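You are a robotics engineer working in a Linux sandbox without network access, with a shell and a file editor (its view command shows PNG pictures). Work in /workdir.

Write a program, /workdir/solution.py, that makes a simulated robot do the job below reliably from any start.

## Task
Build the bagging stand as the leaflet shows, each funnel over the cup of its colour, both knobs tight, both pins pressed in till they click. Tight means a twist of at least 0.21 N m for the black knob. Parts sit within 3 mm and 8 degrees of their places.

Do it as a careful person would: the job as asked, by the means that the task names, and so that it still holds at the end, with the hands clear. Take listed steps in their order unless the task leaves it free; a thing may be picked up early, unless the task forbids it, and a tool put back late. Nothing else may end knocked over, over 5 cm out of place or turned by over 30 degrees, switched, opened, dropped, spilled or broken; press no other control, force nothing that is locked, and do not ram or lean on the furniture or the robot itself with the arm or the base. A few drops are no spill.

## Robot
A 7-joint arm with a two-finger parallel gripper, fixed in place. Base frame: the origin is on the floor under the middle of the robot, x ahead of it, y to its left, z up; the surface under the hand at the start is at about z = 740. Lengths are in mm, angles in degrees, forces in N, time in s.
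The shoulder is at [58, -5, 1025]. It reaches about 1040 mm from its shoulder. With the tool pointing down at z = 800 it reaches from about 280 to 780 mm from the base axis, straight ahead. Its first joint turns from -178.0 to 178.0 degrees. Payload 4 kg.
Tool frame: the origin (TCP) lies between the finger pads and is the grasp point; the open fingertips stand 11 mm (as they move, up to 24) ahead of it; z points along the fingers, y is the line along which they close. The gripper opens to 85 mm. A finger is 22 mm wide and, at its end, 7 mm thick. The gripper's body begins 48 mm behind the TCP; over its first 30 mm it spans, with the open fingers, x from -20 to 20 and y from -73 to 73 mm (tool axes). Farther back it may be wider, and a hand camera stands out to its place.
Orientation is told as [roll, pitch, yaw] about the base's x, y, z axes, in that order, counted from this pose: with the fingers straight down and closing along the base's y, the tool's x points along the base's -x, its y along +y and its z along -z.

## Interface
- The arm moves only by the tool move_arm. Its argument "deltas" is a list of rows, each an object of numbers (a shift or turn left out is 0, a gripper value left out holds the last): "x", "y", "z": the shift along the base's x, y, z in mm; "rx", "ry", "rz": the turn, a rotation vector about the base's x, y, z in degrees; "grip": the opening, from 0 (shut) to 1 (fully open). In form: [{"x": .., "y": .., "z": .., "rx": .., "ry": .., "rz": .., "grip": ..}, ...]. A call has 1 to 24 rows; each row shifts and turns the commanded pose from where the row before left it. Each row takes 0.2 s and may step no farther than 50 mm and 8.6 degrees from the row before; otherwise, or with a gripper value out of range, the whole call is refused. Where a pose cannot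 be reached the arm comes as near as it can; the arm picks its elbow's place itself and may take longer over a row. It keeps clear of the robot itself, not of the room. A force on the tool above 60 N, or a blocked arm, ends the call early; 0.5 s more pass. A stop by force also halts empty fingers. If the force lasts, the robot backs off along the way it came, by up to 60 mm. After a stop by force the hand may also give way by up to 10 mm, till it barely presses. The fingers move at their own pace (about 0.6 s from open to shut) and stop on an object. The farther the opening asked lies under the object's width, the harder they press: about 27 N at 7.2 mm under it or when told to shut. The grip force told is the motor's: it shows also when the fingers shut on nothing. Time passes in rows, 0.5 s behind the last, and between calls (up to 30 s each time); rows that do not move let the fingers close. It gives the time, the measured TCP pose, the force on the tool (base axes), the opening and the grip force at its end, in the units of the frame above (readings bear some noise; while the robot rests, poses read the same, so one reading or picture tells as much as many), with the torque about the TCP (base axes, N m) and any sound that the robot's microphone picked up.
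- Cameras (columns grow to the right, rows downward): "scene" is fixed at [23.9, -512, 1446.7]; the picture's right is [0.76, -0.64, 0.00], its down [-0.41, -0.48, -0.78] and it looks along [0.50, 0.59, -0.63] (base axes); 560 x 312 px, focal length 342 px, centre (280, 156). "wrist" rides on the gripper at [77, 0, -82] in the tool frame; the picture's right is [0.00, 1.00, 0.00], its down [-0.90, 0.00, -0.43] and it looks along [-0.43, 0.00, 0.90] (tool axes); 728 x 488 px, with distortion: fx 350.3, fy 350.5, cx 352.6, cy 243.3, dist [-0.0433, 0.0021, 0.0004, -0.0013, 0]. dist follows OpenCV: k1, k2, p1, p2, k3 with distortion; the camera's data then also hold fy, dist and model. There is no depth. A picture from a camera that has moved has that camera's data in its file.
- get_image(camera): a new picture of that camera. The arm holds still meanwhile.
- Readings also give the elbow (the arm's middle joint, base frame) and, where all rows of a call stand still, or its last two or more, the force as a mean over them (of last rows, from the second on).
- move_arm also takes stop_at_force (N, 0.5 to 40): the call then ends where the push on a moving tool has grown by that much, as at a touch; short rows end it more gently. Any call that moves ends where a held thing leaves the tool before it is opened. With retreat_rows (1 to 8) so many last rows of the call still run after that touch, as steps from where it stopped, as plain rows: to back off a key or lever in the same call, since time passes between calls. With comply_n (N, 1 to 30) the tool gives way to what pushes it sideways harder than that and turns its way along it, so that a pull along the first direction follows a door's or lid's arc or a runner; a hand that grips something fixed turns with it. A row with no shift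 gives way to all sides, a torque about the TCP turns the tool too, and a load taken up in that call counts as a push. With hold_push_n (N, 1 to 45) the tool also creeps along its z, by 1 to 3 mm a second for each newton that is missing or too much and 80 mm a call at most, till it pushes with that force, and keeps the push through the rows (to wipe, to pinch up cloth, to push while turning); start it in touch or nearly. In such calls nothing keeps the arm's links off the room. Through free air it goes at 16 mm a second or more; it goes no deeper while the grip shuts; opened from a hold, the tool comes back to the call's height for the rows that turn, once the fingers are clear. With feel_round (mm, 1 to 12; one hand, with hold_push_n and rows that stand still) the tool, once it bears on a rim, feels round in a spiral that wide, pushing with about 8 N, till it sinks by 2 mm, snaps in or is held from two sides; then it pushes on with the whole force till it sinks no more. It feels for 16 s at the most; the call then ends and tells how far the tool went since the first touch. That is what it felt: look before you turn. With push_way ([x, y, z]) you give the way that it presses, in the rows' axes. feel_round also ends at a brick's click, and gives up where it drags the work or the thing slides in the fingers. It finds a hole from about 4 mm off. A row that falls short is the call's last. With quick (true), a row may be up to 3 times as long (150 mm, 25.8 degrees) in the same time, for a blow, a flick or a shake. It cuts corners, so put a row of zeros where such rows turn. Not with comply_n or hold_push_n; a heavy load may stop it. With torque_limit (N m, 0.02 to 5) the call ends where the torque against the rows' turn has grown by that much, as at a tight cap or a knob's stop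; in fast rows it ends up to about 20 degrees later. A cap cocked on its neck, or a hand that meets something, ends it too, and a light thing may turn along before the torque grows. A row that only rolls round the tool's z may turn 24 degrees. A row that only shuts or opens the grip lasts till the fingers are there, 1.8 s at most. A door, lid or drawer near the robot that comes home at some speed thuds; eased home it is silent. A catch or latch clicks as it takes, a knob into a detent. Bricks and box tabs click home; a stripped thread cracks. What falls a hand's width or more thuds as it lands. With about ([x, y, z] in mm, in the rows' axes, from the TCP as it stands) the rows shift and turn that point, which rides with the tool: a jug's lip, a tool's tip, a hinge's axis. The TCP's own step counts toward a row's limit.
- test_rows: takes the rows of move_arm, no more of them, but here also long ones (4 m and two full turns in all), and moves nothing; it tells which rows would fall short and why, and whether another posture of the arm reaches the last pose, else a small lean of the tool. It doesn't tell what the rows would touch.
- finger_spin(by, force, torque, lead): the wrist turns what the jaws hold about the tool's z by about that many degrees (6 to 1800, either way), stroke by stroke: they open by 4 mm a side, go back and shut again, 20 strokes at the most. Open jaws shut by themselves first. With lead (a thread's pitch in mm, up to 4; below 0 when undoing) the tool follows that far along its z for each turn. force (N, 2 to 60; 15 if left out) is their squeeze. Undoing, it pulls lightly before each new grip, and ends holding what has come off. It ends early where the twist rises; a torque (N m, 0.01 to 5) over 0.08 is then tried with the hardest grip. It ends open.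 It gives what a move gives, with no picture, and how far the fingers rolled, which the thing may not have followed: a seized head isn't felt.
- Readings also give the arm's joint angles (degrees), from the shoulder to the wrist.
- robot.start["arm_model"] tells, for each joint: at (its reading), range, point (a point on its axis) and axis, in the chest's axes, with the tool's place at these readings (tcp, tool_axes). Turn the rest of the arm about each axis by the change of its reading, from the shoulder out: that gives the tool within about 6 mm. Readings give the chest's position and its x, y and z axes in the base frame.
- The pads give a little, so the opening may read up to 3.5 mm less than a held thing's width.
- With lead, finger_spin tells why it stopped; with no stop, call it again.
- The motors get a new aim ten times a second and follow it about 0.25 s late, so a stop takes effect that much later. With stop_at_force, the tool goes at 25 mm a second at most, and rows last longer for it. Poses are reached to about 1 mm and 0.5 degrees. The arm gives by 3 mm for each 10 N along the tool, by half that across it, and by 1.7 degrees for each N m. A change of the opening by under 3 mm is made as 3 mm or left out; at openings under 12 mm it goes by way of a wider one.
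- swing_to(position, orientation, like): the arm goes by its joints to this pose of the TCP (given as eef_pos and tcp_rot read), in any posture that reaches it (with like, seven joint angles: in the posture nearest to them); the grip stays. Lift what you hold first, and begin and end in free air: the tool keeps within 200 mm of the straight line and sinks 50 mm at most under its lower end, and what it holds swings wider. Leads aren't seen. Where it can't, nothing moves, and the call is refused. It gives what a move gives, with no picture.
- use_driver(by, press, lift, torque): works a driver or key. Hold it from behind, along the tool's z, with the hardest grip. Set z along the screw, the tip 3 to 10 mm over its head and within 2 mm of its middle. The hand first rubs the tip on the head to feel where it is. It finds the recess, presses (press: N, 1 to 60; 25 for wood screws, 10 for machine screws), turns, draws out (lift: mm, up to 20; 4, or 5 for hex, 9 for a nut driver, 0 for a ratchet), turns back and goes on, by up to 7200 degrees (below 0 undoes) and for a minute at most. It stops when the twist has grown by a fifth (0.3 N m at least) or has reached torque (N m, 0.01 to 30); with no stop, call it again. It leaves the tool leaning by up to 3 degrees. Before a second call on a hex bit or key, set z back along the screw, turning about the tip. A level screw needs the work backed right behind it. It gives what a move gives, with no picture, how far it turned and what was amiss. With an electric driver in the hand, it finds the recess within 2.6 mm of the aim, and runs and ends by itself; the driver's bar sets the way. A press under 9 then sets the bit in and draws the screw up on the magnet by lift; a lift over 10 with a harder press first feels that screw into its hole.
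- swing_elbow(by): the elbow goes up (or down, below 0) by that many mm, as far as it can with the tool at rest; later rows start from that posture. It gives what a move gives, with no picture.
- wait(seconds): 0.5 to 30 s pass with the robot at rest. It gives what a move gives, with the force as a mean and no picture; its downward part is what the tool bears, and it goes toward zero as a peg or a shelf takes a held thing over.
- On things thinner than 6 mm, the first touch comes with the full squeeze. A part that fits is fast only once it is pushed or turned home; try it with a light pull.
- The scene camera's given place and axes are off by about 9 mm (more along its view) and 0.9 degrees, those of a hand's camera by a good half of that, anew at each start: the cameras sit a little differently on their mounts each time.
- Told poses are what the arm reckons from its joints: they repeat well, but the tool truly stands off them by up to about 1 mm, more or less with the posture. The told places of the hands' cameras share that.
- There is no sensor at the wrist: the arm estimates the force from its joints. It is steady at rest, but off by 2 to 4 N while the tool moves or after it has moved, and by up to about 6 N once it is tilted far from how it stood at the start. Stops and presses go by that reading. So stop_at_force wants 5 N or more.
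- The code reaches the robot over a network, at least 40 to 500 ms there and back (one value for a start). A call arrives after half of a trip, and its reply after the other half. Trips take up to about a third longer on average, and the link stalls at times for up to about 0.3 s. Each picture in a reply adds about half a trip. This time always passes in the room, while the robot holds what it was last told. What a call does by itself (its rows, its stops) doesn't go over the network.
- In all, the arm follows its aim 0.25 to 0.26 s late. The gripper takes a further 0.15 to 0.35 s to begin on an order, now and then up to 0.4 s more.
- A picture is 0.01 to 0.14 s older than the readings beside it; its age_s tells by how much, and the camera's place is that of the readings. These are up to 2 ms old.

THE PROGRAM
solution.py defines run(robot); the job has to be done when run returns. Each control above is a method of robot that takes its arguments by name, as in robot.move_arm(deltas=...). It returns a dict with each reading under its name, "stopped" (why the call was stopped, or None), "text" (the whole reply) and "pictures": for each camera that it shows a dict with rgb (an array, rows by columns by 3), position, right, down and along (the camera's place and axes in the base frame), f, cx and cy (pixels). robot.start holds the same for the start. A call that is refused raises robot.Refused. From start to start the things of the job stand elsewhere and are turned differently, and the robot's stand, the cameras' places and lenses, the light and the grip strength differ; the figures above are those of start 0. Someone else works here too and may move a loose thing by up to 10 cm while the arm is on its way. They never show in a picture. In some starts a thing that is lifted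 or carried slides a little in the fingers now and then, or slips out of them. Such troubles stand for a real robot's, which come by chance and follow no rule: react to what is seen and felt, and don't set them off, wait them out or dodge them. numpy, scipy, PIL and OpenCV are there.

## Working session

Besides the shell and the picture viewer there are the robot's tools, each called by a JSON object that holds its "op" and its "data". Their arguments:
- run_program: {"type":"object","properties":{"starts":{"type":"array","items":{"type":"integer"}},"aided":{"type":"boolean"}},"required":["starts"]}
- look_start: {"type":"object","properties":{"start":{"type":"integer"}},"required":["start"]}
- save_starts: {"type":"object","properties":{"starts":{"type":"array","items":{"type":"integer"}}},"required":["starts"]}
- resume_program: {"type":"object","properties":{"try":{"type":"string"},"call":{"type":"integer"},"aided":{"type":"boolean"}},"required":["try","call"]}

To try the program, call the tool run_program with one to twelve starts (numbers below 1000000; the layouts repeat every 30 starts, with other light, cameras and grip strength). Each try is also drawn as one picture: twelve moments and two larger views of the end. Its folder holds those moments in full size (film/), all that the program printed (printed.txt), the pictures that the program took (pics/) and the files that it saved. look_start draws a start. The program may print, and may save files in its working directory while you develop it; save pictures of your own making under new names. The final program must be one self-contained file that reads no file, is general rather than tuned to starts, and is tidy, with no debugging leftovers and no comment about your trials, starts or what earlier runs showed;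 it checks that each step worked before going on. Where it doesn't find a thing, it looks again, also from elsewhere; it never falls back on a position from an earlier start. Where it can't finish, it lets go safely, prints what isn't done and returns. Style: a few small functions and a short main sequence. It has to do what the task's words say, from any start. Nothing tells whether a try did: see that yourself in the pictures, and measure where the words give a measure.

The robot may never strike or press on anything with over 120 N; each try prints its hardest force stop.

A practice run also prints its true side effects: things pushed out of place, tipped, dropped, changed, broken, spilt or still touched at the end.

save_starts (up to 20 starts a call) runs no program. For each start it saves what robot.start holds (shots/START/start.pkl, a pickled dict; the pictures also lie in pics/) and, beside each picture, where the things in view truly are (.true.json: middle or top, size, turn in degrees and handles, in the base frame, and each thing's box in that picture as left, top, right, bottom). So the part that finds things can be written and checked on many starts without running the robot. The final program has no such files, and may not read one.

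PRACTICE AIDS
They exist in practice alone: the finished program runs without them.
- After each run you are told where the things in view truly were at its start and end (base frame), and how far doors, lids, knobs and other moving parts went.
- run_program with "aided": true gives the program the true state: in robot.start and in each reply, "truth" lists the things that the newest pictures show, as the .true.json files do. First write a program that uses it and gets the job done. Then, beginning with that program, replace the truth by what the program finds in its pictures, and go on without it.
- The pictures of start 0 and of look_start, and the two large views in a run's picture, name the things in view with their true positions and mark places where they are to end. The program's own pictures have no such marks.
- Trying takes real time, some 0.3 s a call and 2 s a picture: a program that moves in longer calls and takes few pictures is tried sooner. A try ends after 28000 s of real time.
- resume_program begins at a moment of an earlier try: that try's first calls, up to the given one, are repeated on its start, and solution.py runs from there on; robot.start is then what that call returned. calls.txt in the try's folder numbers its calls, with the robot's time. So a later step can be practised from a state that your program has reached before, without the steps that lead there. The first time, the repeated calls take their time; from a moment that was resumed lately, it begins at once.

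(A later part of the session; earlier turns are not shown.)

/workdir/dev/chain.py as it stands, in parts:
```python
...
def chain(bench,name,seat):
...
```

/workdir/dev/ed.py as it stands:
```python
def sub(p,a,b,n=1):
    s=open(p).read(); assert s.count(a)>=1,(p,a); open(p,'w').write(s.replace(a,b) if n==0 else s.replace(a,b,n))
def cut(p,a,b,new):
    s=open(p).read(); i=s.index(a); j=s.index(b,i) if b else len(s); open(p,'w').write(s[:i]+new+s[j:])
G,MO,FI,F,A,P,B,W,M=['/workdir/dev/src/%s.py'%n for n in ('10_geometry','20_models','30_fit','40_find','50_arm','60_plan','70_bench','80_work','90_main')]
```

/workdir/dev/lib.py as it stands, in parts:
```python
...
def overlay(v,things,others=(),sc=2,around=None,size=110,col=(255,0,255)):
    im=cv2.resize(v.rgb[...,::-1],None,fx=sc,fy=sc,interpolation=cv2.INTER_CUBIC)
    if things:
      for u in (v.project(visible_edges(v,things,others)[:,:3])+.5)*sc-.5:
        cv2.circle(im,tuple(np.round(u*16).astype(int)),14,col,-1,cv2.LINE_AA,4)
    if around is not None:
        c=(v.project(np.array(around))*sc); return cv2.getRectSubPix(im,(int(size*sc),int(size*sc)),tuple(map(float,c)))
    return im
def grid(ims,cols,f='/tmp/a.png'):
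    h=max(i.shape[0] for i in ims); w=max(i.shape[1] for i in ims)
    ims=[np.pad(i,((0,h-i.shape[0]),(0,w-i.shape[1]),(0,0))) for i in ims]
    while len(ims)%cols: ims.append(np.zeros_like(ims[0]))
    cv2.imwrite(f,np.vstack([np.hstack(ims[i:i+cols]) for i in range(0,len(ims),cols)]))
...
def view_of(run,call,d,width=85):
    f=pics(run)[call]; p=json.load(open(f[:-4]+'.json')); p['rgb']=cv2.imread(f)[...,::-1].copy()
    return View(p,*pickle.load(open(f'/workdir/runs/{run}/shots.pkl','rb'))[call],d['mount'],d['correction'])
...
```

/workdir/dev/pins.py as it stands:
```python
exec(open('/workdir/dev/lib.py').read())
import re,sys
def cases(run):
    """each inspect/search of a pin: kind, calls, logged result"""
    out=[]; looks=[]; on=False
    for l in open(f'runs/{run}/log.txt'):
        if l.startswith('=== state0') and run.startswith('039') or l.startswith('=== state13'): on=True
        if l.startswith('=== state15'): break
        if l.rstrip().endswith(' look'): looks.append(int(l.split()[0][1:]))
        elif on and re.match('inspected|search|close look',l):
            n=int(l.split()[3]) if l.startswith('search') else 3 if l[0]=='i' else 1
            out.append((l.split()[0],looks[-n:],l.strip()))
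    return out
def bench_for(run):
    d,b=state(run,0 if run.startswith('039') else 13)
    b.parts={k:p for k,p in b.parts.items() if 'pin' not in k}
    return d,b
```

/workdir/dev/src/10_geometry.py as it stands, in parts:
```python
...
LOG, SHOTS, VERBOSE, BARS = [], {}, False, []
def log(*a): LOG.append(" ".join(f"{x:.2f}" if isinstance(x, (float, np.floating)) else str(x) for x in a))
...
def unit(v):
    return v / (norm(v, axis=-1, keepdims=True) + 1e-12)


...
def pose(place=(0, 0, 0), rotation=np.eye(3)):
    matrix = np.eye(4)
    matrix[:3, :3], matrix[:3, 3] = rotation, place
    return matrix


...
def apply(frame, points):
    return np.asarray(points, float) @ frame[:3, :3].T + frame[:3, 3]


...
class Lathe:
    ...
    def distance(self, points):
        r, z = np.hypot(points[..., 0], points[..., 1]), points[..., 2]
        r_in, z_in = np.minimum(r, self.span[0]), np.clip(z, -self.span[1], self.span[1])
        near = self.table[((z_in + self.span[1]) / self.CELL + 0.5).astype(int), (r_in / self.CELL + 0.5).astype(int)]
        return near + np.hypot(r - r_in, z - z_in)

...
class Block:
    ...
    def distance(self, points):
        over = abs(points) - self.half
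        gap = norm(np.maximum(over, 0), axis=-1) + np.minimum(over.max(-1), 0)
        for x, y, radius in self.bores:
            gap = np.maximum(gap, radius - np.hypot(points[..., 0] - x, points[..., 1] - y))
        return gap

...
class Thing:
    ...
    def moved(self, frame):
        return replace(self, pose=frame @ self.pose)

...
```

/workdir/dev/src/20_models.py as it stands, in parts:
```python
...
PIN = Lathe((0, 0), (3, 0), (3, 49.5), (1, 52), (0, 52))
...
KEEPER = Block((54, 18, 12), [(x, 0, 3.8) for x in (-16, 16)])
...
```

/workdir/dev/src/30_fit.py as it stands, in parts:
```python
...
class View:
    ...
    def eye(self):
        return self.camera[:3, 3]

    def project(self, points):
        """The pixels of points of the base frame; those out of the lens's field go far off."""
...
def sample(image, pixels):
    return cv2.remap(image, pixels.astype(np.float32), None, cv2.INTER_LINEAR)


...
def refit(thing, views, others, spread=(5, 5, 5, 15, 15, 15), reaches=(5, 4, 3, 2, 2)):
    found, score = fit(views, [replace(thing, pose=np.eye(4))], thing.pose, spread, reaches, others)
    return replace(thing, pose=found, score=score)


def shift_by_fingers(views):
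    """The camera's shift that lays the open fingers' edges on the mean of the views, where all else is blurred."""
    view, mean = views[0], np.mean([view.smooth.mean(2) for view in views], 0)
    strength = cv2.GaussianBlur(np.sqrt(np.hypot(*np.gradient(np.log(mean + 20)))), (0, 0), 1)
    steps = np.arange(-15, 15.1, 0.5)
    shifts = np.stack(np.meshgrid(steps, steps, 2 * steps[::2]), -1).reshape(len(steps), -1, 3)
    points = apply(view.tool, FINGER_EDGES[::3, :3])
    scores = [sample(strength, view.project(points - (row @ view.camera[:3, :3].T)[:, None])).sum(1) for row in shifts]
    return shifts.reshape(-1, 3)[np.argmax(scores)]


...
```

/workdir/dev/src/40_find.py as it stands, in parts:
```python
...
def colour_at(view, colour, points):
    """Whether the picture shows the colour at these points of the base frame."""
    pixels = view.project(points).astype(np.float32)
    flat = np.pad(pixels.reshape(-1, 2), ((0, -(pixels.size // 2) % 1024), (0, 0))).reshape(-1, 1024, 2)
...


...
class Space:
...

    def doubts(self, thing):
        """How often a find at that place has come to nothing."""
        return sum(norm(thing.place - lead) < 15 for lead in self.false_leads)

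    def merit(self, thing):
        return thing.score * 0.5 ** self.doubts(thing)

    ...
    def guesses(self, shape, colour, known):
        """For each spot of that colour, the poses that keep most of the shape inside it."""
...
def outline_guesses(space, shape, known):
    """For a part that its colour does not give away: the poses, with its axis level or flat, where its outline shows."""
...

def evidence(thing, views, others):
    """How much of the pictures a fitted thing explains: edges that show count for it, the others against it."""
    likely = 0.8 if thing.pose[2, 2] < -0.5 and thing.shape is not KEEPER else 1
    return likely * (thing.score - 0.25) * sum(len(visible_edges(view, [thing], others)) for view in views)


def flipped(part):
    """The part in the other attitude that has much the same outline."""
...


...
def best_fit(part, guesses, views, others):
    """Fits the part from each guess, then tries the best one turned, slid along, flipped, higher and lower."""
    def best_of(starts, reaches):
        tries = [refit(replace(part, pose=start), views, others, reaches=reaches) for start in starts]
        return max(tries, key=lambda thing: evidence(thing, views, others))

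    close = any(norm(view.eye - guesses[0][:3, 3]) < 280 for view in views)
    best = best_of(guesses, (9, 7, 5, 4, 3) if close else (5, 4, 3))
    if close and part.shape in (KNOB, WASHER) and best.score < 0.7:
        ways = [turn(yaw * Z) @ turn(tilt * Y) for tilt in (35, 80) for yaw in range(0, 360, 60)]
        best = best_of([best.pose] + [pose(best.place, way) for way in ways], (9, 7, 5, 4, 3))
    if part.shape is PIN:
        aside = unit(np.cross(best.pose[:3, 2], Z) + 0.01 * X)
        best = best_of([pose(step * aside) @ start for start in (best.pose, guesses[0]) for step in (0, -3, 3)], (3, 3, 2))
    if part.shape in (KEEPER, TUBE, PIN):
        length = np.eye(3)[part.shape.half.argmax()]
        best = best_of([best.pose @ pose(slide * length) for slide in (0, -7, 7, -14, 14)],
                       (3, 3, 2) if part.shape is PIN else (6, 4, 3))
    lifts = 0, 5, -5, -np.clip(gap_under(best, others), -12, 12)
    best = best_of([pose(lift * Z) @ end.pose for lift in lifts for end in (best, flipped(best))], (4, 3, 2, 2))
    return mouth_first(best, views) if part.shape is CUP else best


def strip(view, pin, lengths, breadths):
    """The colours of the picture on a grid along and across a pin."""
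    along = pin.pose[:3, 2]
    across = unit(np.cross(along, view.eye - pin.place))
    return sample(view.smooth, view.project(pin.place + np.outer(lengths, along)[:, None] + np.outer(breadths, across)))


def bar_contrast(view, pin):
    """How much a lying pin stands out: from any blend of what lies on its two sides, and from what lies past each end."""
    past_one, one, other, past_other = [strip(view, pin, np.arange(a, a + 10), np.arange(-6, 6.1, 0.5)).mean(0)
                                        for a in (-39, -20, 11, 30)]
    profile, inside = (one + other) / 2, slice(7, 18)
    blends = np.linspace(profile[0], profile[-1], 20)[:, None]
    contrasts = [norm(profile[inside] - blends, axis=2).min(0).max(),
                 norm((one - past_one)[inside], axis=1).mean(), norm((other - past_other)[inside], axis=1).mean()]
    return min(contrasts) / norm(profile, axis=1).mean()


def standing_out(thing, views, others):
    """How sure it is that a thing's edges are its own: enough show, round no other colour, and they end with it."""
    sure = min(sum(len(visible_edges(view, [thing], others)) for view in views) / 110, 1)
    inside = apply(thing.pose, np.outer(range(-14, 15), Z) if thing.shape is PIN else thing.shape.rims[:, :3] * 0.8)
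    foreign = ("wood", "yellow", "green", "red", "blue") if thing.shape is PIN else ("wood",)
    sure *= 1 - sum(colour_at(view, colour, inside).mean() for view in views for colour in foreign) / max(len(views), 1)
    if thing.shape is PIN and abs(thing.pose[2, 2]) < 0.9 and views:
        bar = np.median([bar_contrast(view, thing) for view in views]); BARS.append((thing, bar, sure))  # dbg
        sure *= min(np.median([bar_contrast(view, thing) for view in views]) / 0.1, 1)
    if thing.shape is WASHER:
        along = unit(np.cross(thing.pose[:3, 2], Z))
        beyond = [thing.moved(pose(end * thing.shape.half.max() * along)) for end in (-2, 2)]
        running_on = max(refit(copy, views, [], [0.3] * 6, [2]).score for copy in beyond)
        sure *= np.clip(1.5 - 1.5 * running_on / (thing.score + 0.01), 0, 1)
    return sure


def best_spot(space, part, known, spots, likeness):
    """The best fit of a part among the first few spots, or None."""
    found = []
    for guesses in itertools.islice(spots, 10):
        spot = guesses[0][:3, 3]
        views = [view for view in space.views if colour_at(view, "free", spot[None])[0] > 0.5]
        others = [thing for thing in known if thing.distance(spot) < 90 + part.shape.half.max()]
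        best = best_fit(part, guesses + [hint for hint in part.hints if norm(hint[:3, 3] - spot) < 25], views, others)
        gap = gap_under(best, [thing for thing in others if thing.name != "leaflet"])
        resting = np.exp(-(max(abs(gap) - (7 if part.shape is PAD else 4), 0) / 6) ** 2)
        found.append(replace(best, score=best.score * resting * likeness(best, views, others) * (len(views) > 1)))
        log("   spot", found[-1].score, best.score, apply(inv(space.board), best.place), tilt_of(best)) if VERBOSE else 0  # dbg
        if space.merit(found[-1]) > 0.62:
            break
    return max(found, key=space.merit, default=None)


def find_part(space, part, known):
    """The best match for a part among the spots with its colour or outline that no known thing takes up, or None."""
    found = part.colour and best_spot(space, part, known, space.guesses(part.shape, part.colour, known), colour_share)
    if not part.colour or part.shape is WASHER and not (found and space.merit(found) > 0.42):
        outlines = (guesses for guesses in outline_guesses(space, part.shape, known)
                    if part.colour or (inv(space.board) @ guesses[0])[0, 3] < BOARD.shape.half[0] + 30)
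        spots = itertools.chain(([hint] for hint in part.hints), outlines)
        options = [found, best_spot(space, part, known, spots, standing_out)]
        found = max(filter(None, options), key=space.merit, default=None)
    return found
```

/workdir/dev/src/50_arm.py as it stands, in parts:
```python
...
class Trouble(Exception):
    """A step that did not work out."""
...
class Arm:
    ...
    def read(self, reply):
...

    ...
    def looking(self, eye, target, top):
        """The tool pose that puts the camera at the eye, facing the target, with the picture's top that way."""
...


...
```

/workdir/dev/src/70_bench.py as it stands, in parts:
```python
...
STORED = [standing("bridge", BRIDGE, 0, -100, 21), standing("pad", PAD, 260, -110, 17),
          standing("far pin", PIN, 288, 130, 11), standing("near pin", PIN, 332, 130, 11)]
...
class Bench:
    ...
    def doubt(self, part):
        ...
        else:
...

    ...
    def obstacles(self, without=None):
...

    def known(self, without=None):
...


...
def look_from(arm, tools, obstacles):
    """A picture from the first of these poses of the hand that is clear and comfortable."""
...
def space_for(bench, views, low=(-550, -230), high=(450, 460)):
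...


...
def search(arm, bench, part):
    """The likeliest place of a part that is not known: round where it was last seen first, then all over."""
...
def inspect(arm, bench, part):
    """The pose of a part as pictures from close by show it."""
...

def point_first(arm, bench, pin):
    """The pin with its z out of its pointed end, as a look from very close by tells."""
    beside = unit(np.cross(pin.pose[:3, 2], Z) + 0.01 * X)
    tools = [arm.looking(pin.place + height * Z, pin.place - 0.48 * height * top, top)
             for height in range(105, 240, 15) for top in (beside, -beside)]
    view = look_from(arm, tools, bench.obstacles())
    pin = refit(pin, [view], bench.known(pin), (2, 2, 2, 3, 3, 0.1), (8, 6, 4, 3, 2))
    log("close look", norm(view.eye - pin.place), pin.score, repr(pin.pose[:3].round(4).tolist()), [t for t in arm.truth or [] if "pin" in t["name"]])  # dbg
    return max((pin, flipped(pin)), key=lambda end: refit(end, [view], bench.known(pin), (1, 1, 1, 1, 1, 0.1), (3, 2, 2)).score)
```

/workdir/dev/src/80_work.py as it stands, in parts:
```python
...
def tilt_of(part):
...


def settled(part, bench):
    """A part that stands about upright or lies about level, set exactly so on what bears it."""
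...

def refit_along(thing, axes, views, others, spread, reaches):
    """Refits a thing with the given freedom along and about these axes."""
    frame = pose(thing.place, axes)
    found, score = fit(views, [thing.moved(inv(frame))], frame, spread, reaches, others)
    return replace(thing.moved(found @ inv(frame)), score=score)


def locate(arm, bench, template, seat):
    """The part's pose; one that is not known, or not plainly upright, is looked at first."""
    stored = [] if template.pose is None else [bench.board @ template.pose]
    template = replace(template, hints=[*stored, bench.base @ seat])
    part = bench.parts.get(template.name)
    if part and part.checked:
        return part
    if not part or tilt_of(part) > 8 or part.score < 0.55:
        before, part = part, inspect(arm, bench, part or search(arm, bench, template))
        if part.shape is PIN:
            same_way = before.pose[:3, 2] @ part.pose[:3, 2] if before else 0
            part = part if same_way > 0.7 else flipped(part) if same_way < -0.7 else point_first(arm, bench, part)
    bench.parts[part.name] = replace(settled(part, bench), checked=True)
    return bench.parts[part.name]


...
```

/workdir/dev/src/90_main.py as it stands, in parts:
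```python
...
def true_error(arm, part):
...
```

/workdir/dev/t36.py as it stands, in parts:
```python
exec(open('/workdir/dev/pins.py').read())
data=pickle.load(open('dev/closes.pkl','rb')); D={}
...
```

```bash
cd /workdir && cat > /tmp/e.py <<'EOF'
exec(open('/workdir/dev/ed.py').read())
cut(B,'def point_first(',None,'''def point_first(arm, bench, pin):
    """The pin with its z out of its pointed end, as a look from very close by tells if it lies."""
    if abs(pin.pose[2, 2]) > 0.8:
        return pin if pin.pose[2, 2] > 0 else flipped(pin)
    along, beside = pin.pose[:3, 2], unit(np.cross(pin.pose[:3, 2], Z))
    tools = [arm.looking(pin.place + height * (Z + 0.2 * top), pin.place - 0.28 * height * top, top)
             for height in range(105, 240, 15) for top in (beside, -beside)]
    view = look_from(arm, tools, bench.obstacles())
    starts = [pin.moved(pose(a * beside + b * along)) for a in (0, -2, 2, -4, 4) for b in (0, -3, 3, -7, 7)]
    seen = max([refit_along(start, np.eye(3), [view], bench.known(pin), (2, 2, 0.5, 0.5, 0.5, 3), (5, 4, 3, 2, 2))
                for start in starts], key=lambda thing: thing.score)
    log("close look", norm(view.eye - pin.place), seen.score, repr(seen.pose[:3].round(4).tolist()), seen.place - pin.place, tip_contrast(view, seen), tip_contrast(view, flipped(seen)), true_error(arm, seen))  # dbg
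    if seen.score < 0.3:
        bench.doubt(pin)
        raise Trouble(f"the {pin.name} does not show from close by")
    return max((seen, flipped(seen)), key=lambda end: tip_contrast(view, end))
''')
sub(F,'''def standing_out(''','''def tip_contrast(view, pin):
    """How much shows just past the shoulder at a pin's upper end, where a point would be."""
    band = strip(view, pin, np.arange(19, 34, 0.2), np.arange(-2, 2.1, 0.25))
    shoulder = norm(band[3:-22] - band[:-25], axis=2).mean(1).argmax() + 2
    tip = band[shoulder:, 4:-4]
    return norm(tip[4:7].mean(0) - tip[14:19].mean(0), axis=1).mean()


def standing_out(''')
s=open(W).read()
i=s.index('def refit_along('); j=s.index('def locate(')
fn=s[i:j]; open(W,'w').write(s[:i]+s[j:])
sub(FI,'def shift_by_fingers(',fn+'def shift_by_fingers(')
sub(W,'''        before, part = part, inspect(arm, bench, part or search(arm, bench, template))
''','''        before, part = part, settled(inspect(arm, bench, part or search(arm, bench, template)), bench)
''')
EOF
python /tmp/e.py
(time python dev/t34.py 039_start64 039_start68 038_start211) > /tmp/o1 2>&1 &
(time python dev/t34.py 039_start211 039_start84 038_start223) > /tmp/o2 2>&1; wait; cat /tmp/o1 /tmp/o2
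```

```text
039_start64 good [0.35 0.37 0.39 0.39 0.39 0.43 0.44 0.44] 14 bars [0.06 0.07 0.07 0.07 0.07] 
  bad 51:0.65[13.  4. -1.] 61:0.51[7. 4. 4.] 85:0.55[4. 4. 0.] 143:0.43[-3.  0. 13.] 263:0.38[-135.  -19.   24.] 289:0.39[-143.  -25.   24.] 315:0.07[19. -5.  2.] 413:0.11[18. -5. -2.] 
  false [(0.25, 419), (0.2, 343), (0.14, 371), (0.13, 485)]
039_start68 good [0.5  0.53 0.55 0.56 0.59 0.62 0.62 0.64] 12 bars [0.1  0.12 0.15 0.16 0.16] 
  bad 
  false [(0.3, 643), (0.25, 246), (0.22, 350), (0.21, 480)]
038_start211 good [0.52 0.54 0.63] 3 bars [0.24 0.27 0.3 ] 
  bad 561:0.47[-3.  3.  3.] 
  false []

real	2m44.719s
user	2m43.613s
sys	0m0.370s
039_start211 good [0.59 0.61 0.64 0.64 0.65 0.66 0.66 0.66] 19 bars [0.11 0.16 0.17 0.2  0.21] 
  bad 
  false []
039_start84 good [0.35 0.45 0.47 0.49 0.54 0.63 0.63 0.67] 20 bars [0.09 0.1  0.11 0.11 0.12] 
  bad 268:0.11[ 96.  24. -28.] 296:0.03[-106.  100.  -27.] 363:0.19[  64. -165.  -25.] 376:0.67[ -67. -103.   -7.] 544:0.10[ 79.  46. -11.] 
  false [(0.27, 369), (0.23, 461), (0.2, 346), (0.17, 274)]
038_start223 good [0.56 0.58 0.59 0.66] 4 bars [0.17 0.23 0.27 0.35] 
  bad 635:0.32[-145.  116.   -5.] 684:0.00[-26. -60.   4.] 
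  false []

real	1m46.247s
user	1m45.055s
sys	0m0.343s
```

```bash
cd /workdir && grep -c "tip_contrast" dev/src/*.py | tr '\n' ' ' && cat > dev/t37.py <<'EOF'
exec(open('/workdir/dev/pins.py').read())
C=[('039_start64',51,(97,5,27)),('039_start64',61,(97,5,27)),('039_start64',85,(97,5,27)),('039_start64',143,(94,13,27)),('039_start64',263,(75,44,27)),('039_start64',315,(98.6,77.5,27)),
('039_start84',268,(309,126,28)),('039_start84',296,(309,126,28)),('039_start84',376,(309,126,28)),('038_start223',635,(164,77,18)),('038_start223',684,(267,-19.5,11)),('038_start211',561,(185,93,12))]
ims=[]
for run,c,true in C:
    d,b=bench_for(run)
    kind,calls,l=[x for x in cases(run) if x[1][-1]==c][0]
    for call in (calls[0],calls[1]):
        v=view_of(run,call,d); p=apply(b.board,true); k=norm(v.eye-p)
        im=overlay(v,[],sc=190/(90*350/k),around=p,size=90*350/k); im=cv2.resize(im,(190,190)); cv2.putText(im,f'{run[-3:]} {c} {kind[:3]} {k:.0f}',(2,12),0,.42,(255,0,255)); ims.append(im)
grid(ims,6)
EOF
python dev/t37.py
```

```text
dev/src/10_geometry.py:0 dev/src/20_models.py:0 dev/src/30_fit.py:0 dev/src/40_find.py:1 dev/src/50_arm.py:0 dev/src/60_plan.py:0 dev/src/70_bench.py:2 dev/src/80_work.py:0 dev/src/90_main.py:0 
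```

View /tmp/a.png

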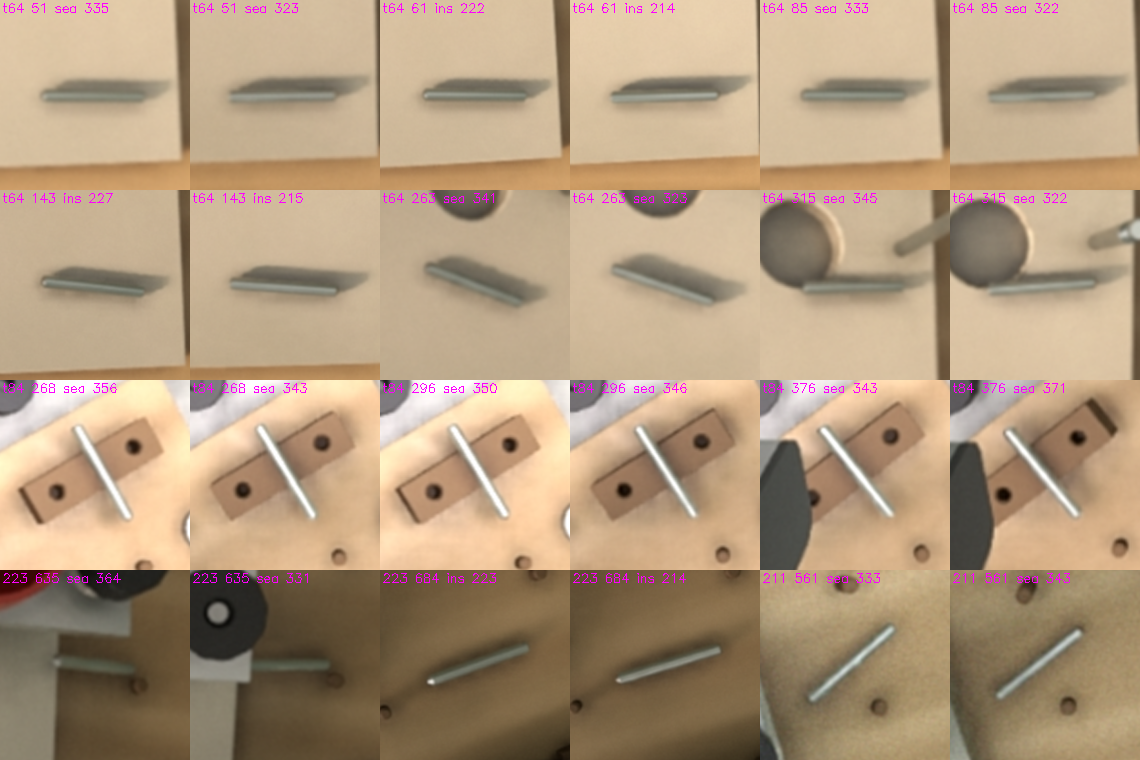

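```bash
cd /workdir && cat > dev/t38.py <<'EOF'
exec(open('/workdir/dev/pins.py').read())
C=[('039_start64',263,(75,44,27)),('039_start64',315,(98.6,77.5,27)),
('039_start84',268,(309,126,28)),('039_start84',296,(309,126,28)),('039_start84',376,(309,126,28)),('038_start223',635,(164,77,18)),('038_start223',684,(267,-19.5,11))]
for run,c,true in C:
    d,b=bench_for(run); true=np.array(true)
    kind,calls,l=[x for x in cases(run) if x[1][-1]==c][0]
    V=[view_of(run,k,d) for k in calls]
    rays=[(v.eye,v.camera[:3,2]) for v in V]; Am=sum(np.eye(3)-np.outer(a,a) for e,a in rays); spot=np.linalg.solve(Am,sum((np.eye(3)-np.outer(a,a))@e for e,a in rays))
    mid=apply(inv(b.board),spot)[:2]; margin=175 if kind=='search' else 60
    space=space_for(b,V,mid-margin,mid+margin); known=b.known()
    for rank,gs in enumerate(itertools.islice(outline_guesses(space,PIN,known),150)):
        p=apply(inv(b.board),gs[0][:3,3])
        if norm((p-true)[:2])<14:
            others=[t for t in known if t.distance(gs[0][:3,3])<116]
            f=best_fit(STORED[2],gs,V,others); BARS.clear(); s=standing_out(f,V,others)
            inside=apply(f.pose,np.outer(range(-14,15),Z))
            print(run,c,'rank',rank,(p-true).round(),'fit',round(f.score,2),(apply(inv(b.board),f.place)-true).round(),'tilt',round(tilt_of(f)),'sure',round(s,2),[round(x[1],2) for x in BARS],{k:round(float(np.mean([colour_at(v,k,inside).mean() for v in V])),2) for k in ('wood','green','yellow')}); break
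    else: print(run,c,'not in 150',mid)
EOF
python dev/t38.py
```

```text
039_start64 263 rank 0 [-3. -2.  1.] fit 0.62 [-1. -1. -2.] tilt 86 sure 0.6 [np.float32(0.06)] {'wood': 0.0, 'green': 0.0, 'yellow': 0.0}
039_start64 315 rank 3 [ 5. -7.  1.] fit 0.44 [19. -5.  2.] tilt 106 sure 0.16 [np.float32(0.02)] {'wood': 0.0, 'green': 0.0, 'yellow': 0.0}
039_start84 268 rank 31 [  4.   1. -16.] fit 0.47 [ 6. -1. -1.] tilt 92 sure 0.33 [np.float32(0.12)] {'wood': 0.67, 'green': 0.0, 'yellow': 0.0}
039_start84 296 rank 27 [ 1.  2. -0.] fit 0.59 [ 2.  1. -4.] tilt 86 sure 1.0 [np.float32(0.24)] {'wood': 0.0, 'green': 0.0, 'yellow': 0.0}
039_start84 376 rank 38 [ 2.  2. -0.] fit 0.46 [ 1.  2. -4.] tilt 70 sure 0.8 [np.float32(0.18)] {'wood': 0.2, 'green': 0.0, 'yellow': 0.0}
038_start223 635 rank 0 [ 2.  1. -6.] fit 0.59 [ 3. -5. -2.] tilt 75 sure 0.0 [np.float32(0.24)] {'wood': 1.0, 'green': 0.0, 'yellow': 0.0}
038_start223 684 rank 0 [1. 0. 1.] fit 0.55 [ 1.  4. -0.] tilt 89 sure 0.0 [np.float32(0.24)] {'wood': 1.0, 'green': 0.0, 'yellow': 0.0}
```

```bash
cd /workdir && cp -r dev/src /tmp/src_before_gleam && cat > /tmp/e.py <<'EOF'
exec(open('/workdir/dev/ed.py').read())
sub(F,'''    foreign = ("wood", "yellow", "green", "red", "blue") if thing.shape is PIN else ("wood",)
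''','''    foreign = ("yellow", "green", "red", "blue") if thing.shape is PIN else ("wood",)
''')
sub(F,'''        sure *= min(np.median([bar_contrast(view, thing) for view in views]) / 0.1, 1)
''','''        sure *= min(np.median([bar_contrast(view, thing) for view in views]) / 0.08, 1) * gleam(thing, views)
''')
sub(F,'''def evidence(thing, views, others):''','''def strip(view, pin, lengths, breadths):
    """The colours of the picture on a grid along and across a pin."""
    along = pin.pose[:3, 2]
    across = unit(np.cross(along, view.eye - pin.place))
    return sample(view.smooth, view.project(pin.place + np.outer(lengths, along)[:, None] + np.outer(breadths, across)))


def gleam(pin, views):
    """From 0.5 to 1: how plainly a bright line runs along a pin, which tells it from its shadow."""
    ridges = [0]
    for view in views:
        profile = np.median(strip(view, pin, np.arange(-20, 21), np.arange(-3.5, 3.6, 0.5)), 0).mean(1)
        flanks = np.maximum(np.minimum.accumulate(profile), np.minimum.accumulate(profile[::-1])[::-1])
        ridges.append((profile - flanks)[4:-4].max() / (profile.mean() + 10))
    return 0.5 + 0.5 * min(np.mean(sorted(ridges)[len(ridges) // 2:]) / 0.05, 1)


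def evidence(thing, views, others):''')
s=open(F).read(); i=s.rindex('def strip('); j=s.index('def bar_contrast('); open(F,'w').write(s[:i]+s[j:])
sub(F,'''    likely = 0.8 if thing.pose[2, 2] < -0.5 and thing.shape is not KEEPER else 1
    return likely * (thing.score - 0.25) * sum(''','''    likely = 0.8 if thing.pose[2, 2] < -0.5 and thing.shape is not KEEPER else 1
    score = thing.score * (gleam(thing, views) if thing.shape is PIN else 1)
    return likely * (score - 0.25) * sum(''')
sub(F,'''for start in (best.pose, guesses[0]) for step in (0, -3, 3)], (3, 3, 2))''','''for start in (best.pose, guesses[0]) for step in (0, -3, 3, -6, 6)],
                       (3, 3, 2))''')
sub(F,'''        views = [view for view in space.views if colour_at(view, "free", spot[None])[0] > 0.5]
''','''        views = space.views_of(spot)
''')
sub(F,'''    def doubts(self, thing):''','''    def views_of(self, spot):
        return [view for view in self.views if colour_at(view, "free", spot[None])[0] > 0.5]

    def doubts(self, thing):''')
sub(F,'''    found = part.colour and best_spot(''','''    def promise(guesses):
        views = space.views_of(guesses[0][:3, 3])
        rough = [refit(replace(part, pose=guess), views, [], reaches=(4, 3, 2)) for guess in guesses[:2]]
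        return max(space.merit(thing) * standing_out(thing, views, []) for thing in rough)

    found = part.colour and best_spot(''')
sub(F,'''        spots = itertools.chain(([hint] for hint in part.hints), outlines)
''','''        if part.shape is PIN:
            outlines = sorted(itertools.islice(outlines, 50), key=promise, reverse=True)
        spots = itertools.chain(([hint] for hint in part.hints), outlines)
''')
sub(B,'''                for start in starts], key=lambda thing: thing.score)
''','''                for start in starts], key=lambda thing: thing.score * gleam(thing, [view]))
''')
EOF
python /tmp/e.py
(time python dev/t34.py 039_start64 039_start68 038_start211) > /tmp/o1 2>&1 &
(time python dev/t34.py 039_start211 039_start84 038_start223) > /tmp/o2 2>&1; wait; cat /tmp/o1 /tmp/o2; cat dev/build.py
```

```text
039_start64 good [0.3  0.31 0.37 0.41 0.43 0.45 0.46 0.48] 22 bars [0.06 0.06 0.06 0.06 0.07] 
  bad 
  false [(0.6, 485), (0.49, 435), (0.37, 371), (0.35, 378)]
039_start68 good [0.5  0.53 0.55 0.56 0.59 0.62 0.62 0.64] 12 bars [0.1  0.12 0.15 0.16 0.16] 
  bad 
  false [(0.31, 246), (0.24, 706), (0.21, 417), (0.16, 636)]
038_start211 good [0.52 0.54 0.63] 3 bars [0.24 0.27 0.3 ] 
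  bad 561:0.59[-3.  3.  3.] 
  false []

real	3m55.325s
user	3m53.114s
sys	0m0.423s
039_start211 good [0.61 0.62 0.64 0.65 0.66 0.66 0.66 0.67] 17 bars [0.11 0.16 0.17 0.2  0.21] 
  bad 227:0.39[3. 4. 2.] 260:0.50[ 4. -1. -3.] 
  false []
039_start84 good [0.43 0.47 0.48 0.49 0.5  0.51 0.54 0.55] 24 bars [0.09 0.1  0.11 0.11 0.12] 
  bad 544:0.17[ 95.  46. -19.] 
  false [(0.41, 274), (0.34, 369), (0.12, 404), (0.11, 346)]
038_start223 good [0.51 0.55 0.56 0.59 0.62 0.66] 6 bars [0.16 0.17 0.24 0.28 0.33] 
  bad 
  false []

real	2m49.697s
user	2m47.155s
sys	0m0.369s
import sys,glob,re
src=''.join(open(f).read() for f in sorted(glob.glob('/workdir/dev/src/*.py')))
if 'final' in sys.argv:
    src=re.sub(r'# dbg-begin.*?# dbg-end\n','',src,flags=re.S)
    src=''.join(l for l in src.splitlines(True) if not l.rstrip().endswith('# dbg'))
for a in sys.argv[1:]:
    if a.endswith('.py'): src+='\n\n'+open(a).read()
open('/workdir/solution.py','w').write(src.rstrip('\n')+'\n')
```

```bash
cd /workdir && echo "dict()" > options.txt && cat > dev/check.py <<'EOF'
import ast,builtins,symtable,re
src=open('/workdir/solution.py').read(); top=symtable.symtable(src,'s','exec')
defined={s.get_name() for s in top.get_symbols() if s.is_assigned() or s.is_imported() or s.is_namespace()}|set(dir(builtins))
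def walk(t):
    for s in t.get_symbols():
        if s.is_referenced() and (s.is_global() or t is top) and s.get_name() not in defined: print('UNDEFINED',s.get_name(),t.get_name())
        if t.get_type()=='function' and s.is_assigned() and not s.is_referenced() and s.is_local() and not s.get_name().startswith('_') and not any(s.get_name() in [x.get_name() for x in c.get_symbols()] for c in t.get_children()): print('unused local',s.get_name(),t.get_name())
    for c in t.get_children(): walk(c)
walk(top)
for n in sorted(defined-set(dir(builtins))):
    if len(re.findall(r'\b%s\b'%n,src))<2: print('unused',n)
for n in set(re.findall(r'    def (\w+)',src))|set(re.findall(r'self\.(\w+)',src)):
    if len(re.findall(r'\b%s\b'%n,src))<2 and n!='__init__': print('unused member',n)
print(len(src.splitlines()),'lines; >125:',sum(len(l)>125 for l in src.splitlines()),'dbg' in src,'open(' in src)
exec(compile(src,'s','exec'),{'__name__':'builtins'})
EOF
python dev/build.py final && python dev/check.py && cp solution.py dev/final_v1.py; grep -n "arm\.text\|arm\.reply\|self\.text\|arm\.force\|self\.force" solution.py
```

```text
unused local placed fit
unused local strength shift_by_fingers
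unused local points shift_by_fingers
unused local free colour_masks
unused local row slide_search
unused local view __init__
unused local strides guesses
unused local cells_near guesses
unused local rings hollowness
unused local aside best_fit
unused local length best_fit
unused local along standing_out
unused local points mast_room
unused local grip follow
unused local height clear_way
unused local spins symmetries
unused local points hidden_share
unused local near hidden_share
unused local eye hidden_share
unused local top roomy_spots
unused local axes free_spots
unused local skin plan_staging
unused local grazable plan_part
unused local outward view_from
unused local score place_board
unused local along point_first
unused local beside point_first
unused local rotation settled
unused local others settled
unused local bridge_top leaflet_steps
unused local parts leaflet_steps
unused run
1977 lines; >125: 1 False False
951:        self.force, self.stopped, self.text = np.array(reply["wrist_force"]), reply.get("stopped"), reply.get("text", "")
```

{"op": "run_program", "data": {"starts": [1000,1001,1002,1003], "aided": false}}

```text
start 1000: the program ran to its end; ended at 1333 s after 621 calls; force stops 0; side effects: none; picture: runs/040_start1000/film.png
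truly, at the start (base frame, mm): funnel bridge middle [304.0, 276.0, 765.0], turned -45.0 degrees; blue catch cup middle [115.0, 383.0, 775.0], turned 37.0 degrees; blue stand funnel middle [330.0, 708.0, 770.0], turned 46.0 degrees; yellow catch cup middle [315.0, 576.0, 777.0], turned -45.0 degrees; yellow stand funnel middle [32.0, 468.0, 779.0], turned -114.0 degrees; red catch cup middle [28.0, 593.0, 760.0], turned -134.0 degrees; red stand funnel middle [157.0, 693.0, 761.0], turned -55.0 degrees; spacer tube middle [641.0, 303.0, 784.0], turned -101.0 degrees; thick washer middle [584.0, 370.0, 750.0], turned 131.0 degrees; spacer tube middle [735.0, 251.0, 775.0], turned -147.0 degrees; thick washer middle [747.0, 346.0, 744.0], turned 12.0 degrees; bag pad middle [481.0, 85.0, 762.0], turned -45.0 degrees; brass keeper bar middle [351.0, 128.0, 751.0], turned -118.0 degrees; black knob middle [818.0, 404.0, 749.0], turned 37.0 degrees; black knob middle [287.0, 195.0, 752.0], turned 170.0 degrees; bag pin middle [670.0, 235.0, 777.0], turned -45.0 degrees
truly, at the end (base frame, mm): funnel bridge middle [444.0, 416.0, 839.0], turned -45.0 degrees; blue catch cup middle [394.0, 467.0, 779.0], turned 61.0 degrees; blue stand funnel middle [394.0, 468.0, 853.0], turned 70.0 degrees; yellow catch cup middle [445.0, 416.0, 779.0], turned -61.0 degrees; yellow stand funnel middle [445.0, 416.0, 853.0], turned -116.0 degrees; red catch cup middle [495.0, 364.0, 779.0], turned 94.0 degrees; red stand funnel middle [495.0, 365.0, 853.0], turned -95.0 degrees; spacer tube middle [532.0, 328.0, 800.0], turned -102.0 degrees; spacer tube middle [357.0, 504.0, 800.0], turned -114.0 degrees; bag pad middle [383.0, 355.0, 770.0], turned -45.0 degrees; brass keeper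 bar middle [341.0, 398.0, 782.0], turned 135.0 degrees; black knob middle [356.0, 503.0, 860.0], turned -20.0 degrees; black knob middle [532.0, 328.0, 860.0], turned -78.0 degrees; bag pin middle [352.0, 409.0, 779.0], turned -1.0 degrees; bag pin middle [329.0, 386.0, 779.0], turned 18.0 degrees; bagging stand work board middle [375.0, 347.0, 755.0], turned -45.0 degrees
The stand is built.

start 1001: the program ran to its end; ended at 1090 s after 552 calls; force stops 0; side effects: none; picture: runs/040_start1001/film.png
truly, at the start (base frame, mm): funnel bridge middle [269.0, 382.0, 765.0], turned -45.0 degrees; blue catch cup middle [131.0, 408.0, 770.0], turned 82.0 degrees; blue stand funnel middle [237.0, 845.0, 770.0], turned 172.0 degrees; yellow catch cup middle [279.0, 682.0, 777.0], turned -45.0 degrees; yellow stand funnel middle [117.0, 506.0, 779.0], turned -114.0 degrees; red catch cup middle [-39.0, 663.0, 760.0], turned 51.0 degrees; red stand funnel middle [129.0, 723.0, 780.0], turned -117.0 degrees; spacer tube middle [535.0, 375.0, 784.0], turned -29.0 degrees; thick washer middle [654.0, 421.0, 744.0], turned -177.0 degrees; spacer tube middle [721.0, 344.0, 775.0], turned 44.0 degrees; thick washer middle [601.0, 357.0, 753.0], turned 81.0 degrees; bag pad middle [445.0, 191.0, 762.0], turned -45.0 degrees; brass keeper bar middle [293.0, 252.0, 752.0], turned 98.0 degrees; black knob middle [675.0, 245.0, 752.0], turned -131.0 degrees; black knob middle [530.0, 191.0, 758.0], turned 69.0 degrees; bag pin middle [635.0, 341.0, 777.0], turned -45.0 degrees
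truly, at the end (base frame, mm): funnel bridge middle [408.0, 523.0, 839.0], turned -45.0 degrees; blue catch cup middle [357.0, 573.0, 779.0], turned 64.0 degrees; blue stand funnel middle [358.0, 573.0, 853.0], turned -174.0 degrees; yellow catch cup middle [409.0, 522.0, 779.0], turned -66.0 degrees; yellow stand funnel middle [409.0, 523.0, 853.0], turned -101.0 degrees; red catch cup middle [459.0, 471.0, 779.0], turned -74.0 degrees; red stand funnel middle [459.0, 472.0, 853.0], turned -115.0 degrees; spacer tube middle [496.0, 435.0, 800.0], turned -58.0 degrees; bag pad middle [347.0, 462.0, 770.0], turned -45.0 degrees; brass keeper bar middle [305.0, 504.0, 782.0], turned -44.0 degrees; black knob middle [496.0, 434.0, 860.0], turned -72.0 degrees; black knob middle [321.0, 610.0, 860.0], turned 95.0 degrees; bag pin middle [317.0, 515.0, 779.0], turned -16.0 degrees; bag pin middle [294.0, 493.0, 779.0], turned 15.0 degrees; bagging stand work board middle [340.0, 453.0, 755.0], turned -45.0 degrees; stand base middle [379.0, 492.0, 806.0], turned -45.0 degrees
the left washer is not in the fingers; trying again
The stand is built.

start 1002: the program ran to its end; ended at 996 s after 507 calls; force stops 0; side effects: none; picture: runs/040_start1002/film.png
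truly, at the start (base frame, mm): funnel bridge middle [269.0, 311.0, 765.0], turned -45.0 degrees; blue catch cup middle [89.0, 443.0, 775.0], turned -145.0 degrees; blue stand funnel middle [258.0, 711.0, 770.0], turned -178.0 degrees; yellow catch cup middle [111.0, 745.0, 760.0], turned -141.0 degrees; yellow stand funnel middle [93.0, 614.0, 780.0], turned -26.0 degrees; red catch cup middle [152.0, 484.0, 777.0], turned -45.0 degrees; red stand funnel middle [18.0, 489.0, 779.0], turned -45.0 degrees; spacer tube middle [702.0, 332.0, 775.0], turned -33.0 degrees; thick washer middle [540.0, 279.0, 753.0], turned 165.0 degrees; spacer tube middle [637.0, 308.0, 784.0], turned 3.0 degrees; thick washer middle [598.0, 235.0, 753.0], turned -38.0 degrees; bag pad middle [445.0, 120.0, 762.0], turned -45.0 degrees; brass keeper bar middle [561.0, 124.0, 755.0], turned -54.0 degrees; black knob middle [743.0, 428.0, 749.0], turned -101.0 degrees; black knob middle [618.0, 189.0, 758.0], turned 2.0 degrees; bag pin middle [635.0, 270.0, 777.0], turned -45.0 degrees
truly, at the end (base frame, mm): funnel bridge middle [408.0, 451.0, 839.0], turned -45.0 degrees; blue catch cup middle [357.0, 503.0, 779.0], turned -132.0 degrees; blue stand funnel middle [356.0, 502.0, 853.0], turned -155.0 degrees; yellow catch cup middle [409.0, 450.0, 779.0], turned 113.0 degrees; yellow stand funnel middle [408.0, 452.0, 853.0], turned -33.0 degrees; red stand funnel middle [460.0, 400.0, 853.0], turned -147.0 degrees; spacer tube middle [321.0, 539.0, 800.0], turned 3.0 degrees; thick washer middle [321.0, 539.0, 847.0], turned 33.0 degrees; bag pad middle [347.0, 390.0, 770.0], turned -45.0 degrees; brass keeper bar middle [305.0, 434.0, 782.0], turned -45.0 degrees; black knob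 middle [321.0, 539.0, 860.0], turned -67.0 degrees; bag pin middle [317.0, 444.0, 779.0], turned -16.0 degrees; bag pin middle [294.0, 422.0, 779.0], turned 30.0 degrees; bagging stand work board middle [340.0, 382.0, 755.0], turned -45.0 degrees; stand base middle [379.0, 421.0, 806.0], turned -45.0 degrees; bagging stand leaflet middle [544.0, 613.0, 873.0], turned -43.0 degrees
The stand is built.

start 1003: the program ran to its end; ended at 977 s after 529 calls; force stops 0; side effects: none; picture: runs/040_start1003/film.png
truly, at the start (base frame, mm): funnel bridge middle [360.0, 130.0, 765.0], turned -90.0 degrees; blue catch cup middle [490.0, 335.0, 777.0], turned -90.0 degrees; blue stand funnel middle [573.0, 480.0, 779.0], turned -104.0 degrees; yellow catch cup middle [652.0, 477.0, 766.0], turned 24.0 degrees; yellow stand funnel middle [347.0, 529.0, 761.0], turned -143.0 degrees; red catch cup middle [319.0, 377.0, 775.0], turned 49.0 degrees; red stand funnel middle [416.0, 520.0, 761.0], turned 130.0 degrees; spacer tube middle [693.0, -108.0, 775.0], turned -151.0 degrees; thick washer middle [595.0, -244.0, 750.0], turned -162.0 degrees; spacer tube middle [810.0, -142.0, 775.0], turned 64.0 degrees; thick washer middle [616.0, -127.0, 753.0], turned 168.0 degrees; bag pad middle [350.0, -130.0, 762.0], turned -90.0 degrees; brass keeper bar middle [463.0, -67.0, 755.0], turned 53.0 degrees; black knob middle [545.0, -214.0, 758.0], turned 167.0 degrees; black knob middle [470.0, -129.0, 758.0], turned -44.0 degrees; bag pin middle [590.0, -158.0, 777.0], turned -90.0 degrees
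truly, at the end (base frame, mm): funnel bridge middle [559.0, 130.0, 839.0], turned -90.0 degrees; blue catch cup middle [559.0, 203.0, 779.0], turned -75.0 degrees; blue stand funnel middle [559.0, 202.0, 853.0], turned -101.0 degrees; yellow catch cup middle [558.0, 131.0, 779.0], turned 20.0 degrees; yellow stand funnel middle [559.0, 131.0, 853.0], turned 160.0 degrees; red catch cup middle [558.0, 58.0, 779.0], turned 50.0 degrees; red stand funnel middle [558.0, 58.0, 853.0], turned 102.0 degrees; spacer tube middle [559.0, 255.0, 800.0], turned -108.0 degrees; thick washer middle [557.0, 6.0, 847.0], turned -85.0 degrees; spacer tube middle [558.0, 6.0, 800.0], turned 70.0 degrees; thick washer middle [558.0, 255.0, 847.0], turned 178.0 degrees; bag pad middle [472.0, 131.0, 770.0], turned -90.0 degrees; brass keeper bar middle [471.0, 191.0, 782.0], turned -90.0 degrees; black knob middle [558.0, 254.0, 860.0], turned 171.0 degrees; black knob middle [558.0, 6.0, 860.0], turned -3.0 degrees; bag pin middle [488.0, 191.0, 779.0], turned -60.0 degrees
the right washer is not in the fingers; trying again
The stand is built.
```

```bash
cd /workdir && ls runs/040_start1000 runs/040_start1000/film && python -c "
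import cv2; print(cv2.imread('runs/040_start1000/film.png').shape)" && tail -3 runs/040_start1000/calls.txt | cut -c1-300 && grep -n finger_spin runs/040_start100*/calls.txt | cut -c1-260
```

```text
runs/040_start1000:
calls.txt
film
film.png
pics
printed.txt
solution.py

runs/040_start1000/film:
00_0s.png
01_35s.png
02_107s.png
03_151s.png
04_211s.png
05_300s.png
06_431s.png
07_613s.png
08_851s.png
09_1003s.png
10_1175s.png
11_1333s.png
(1000, 1280, 3)
618 1331.3 s move_arm
619 1331.6 s get_image
620 1333.3 s move_arm
runs/040_start1000/calls.txt:305:305 650.2 s finger_spin
runs/040_start1000/calls.txt:333:333 738.6 s finger_spin
runs/040_start1000/calls.txt:391:391 862.5 s finger_spin
runs/040_start1000/calls.txt:404:404 892.1 s finger_spin
runs/040_start1000/calls.txt:432:432 977.5 s finger_spin
runs/040_start1000/calls.txt:440:440 1002.8 s finger_spin
runs/040_start1000/calls.txt:448:448 1019.1 s finger_spin
runs/040_start1000/calls.txt:456:456 1042.9 s finger_spin
runs/040_start1001/calls.txt:321:321 656.2 s finger_spin
runs/040_start1001/calls.txt:407:407 854.0 s finger_spin
runs/040_start1002/calls.txt:276:276 541.0 s finger_spin
runs/040_start1002/calls.txt:304:304 616.8 s finger_spin
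runs/040_start1002/calls.txt:340:340 683.8 s finger_spin
runs/040_start1002/calls.txt:373:373 771.8 s finger_spin
runs/040_start1002/calls.txt:381:381 797.2 s finger_spin
runs/040_start1003/calls.txt:275:275 488.3 s finger_spin
runs/040_start1003/calls.txt:288:288 516.4 s finger_spin
runs/040_start1003/calls.txt:301:301 553.3 s finger_spin
runs/040_start1003/calls.txt:334:334 616.0 s finger_spin
runs/040_start1003/calls.txt:347:347 645.8 s finger_spin
runs/040_start1003/calls.txt:375:375 728.1 s finger_spin
```

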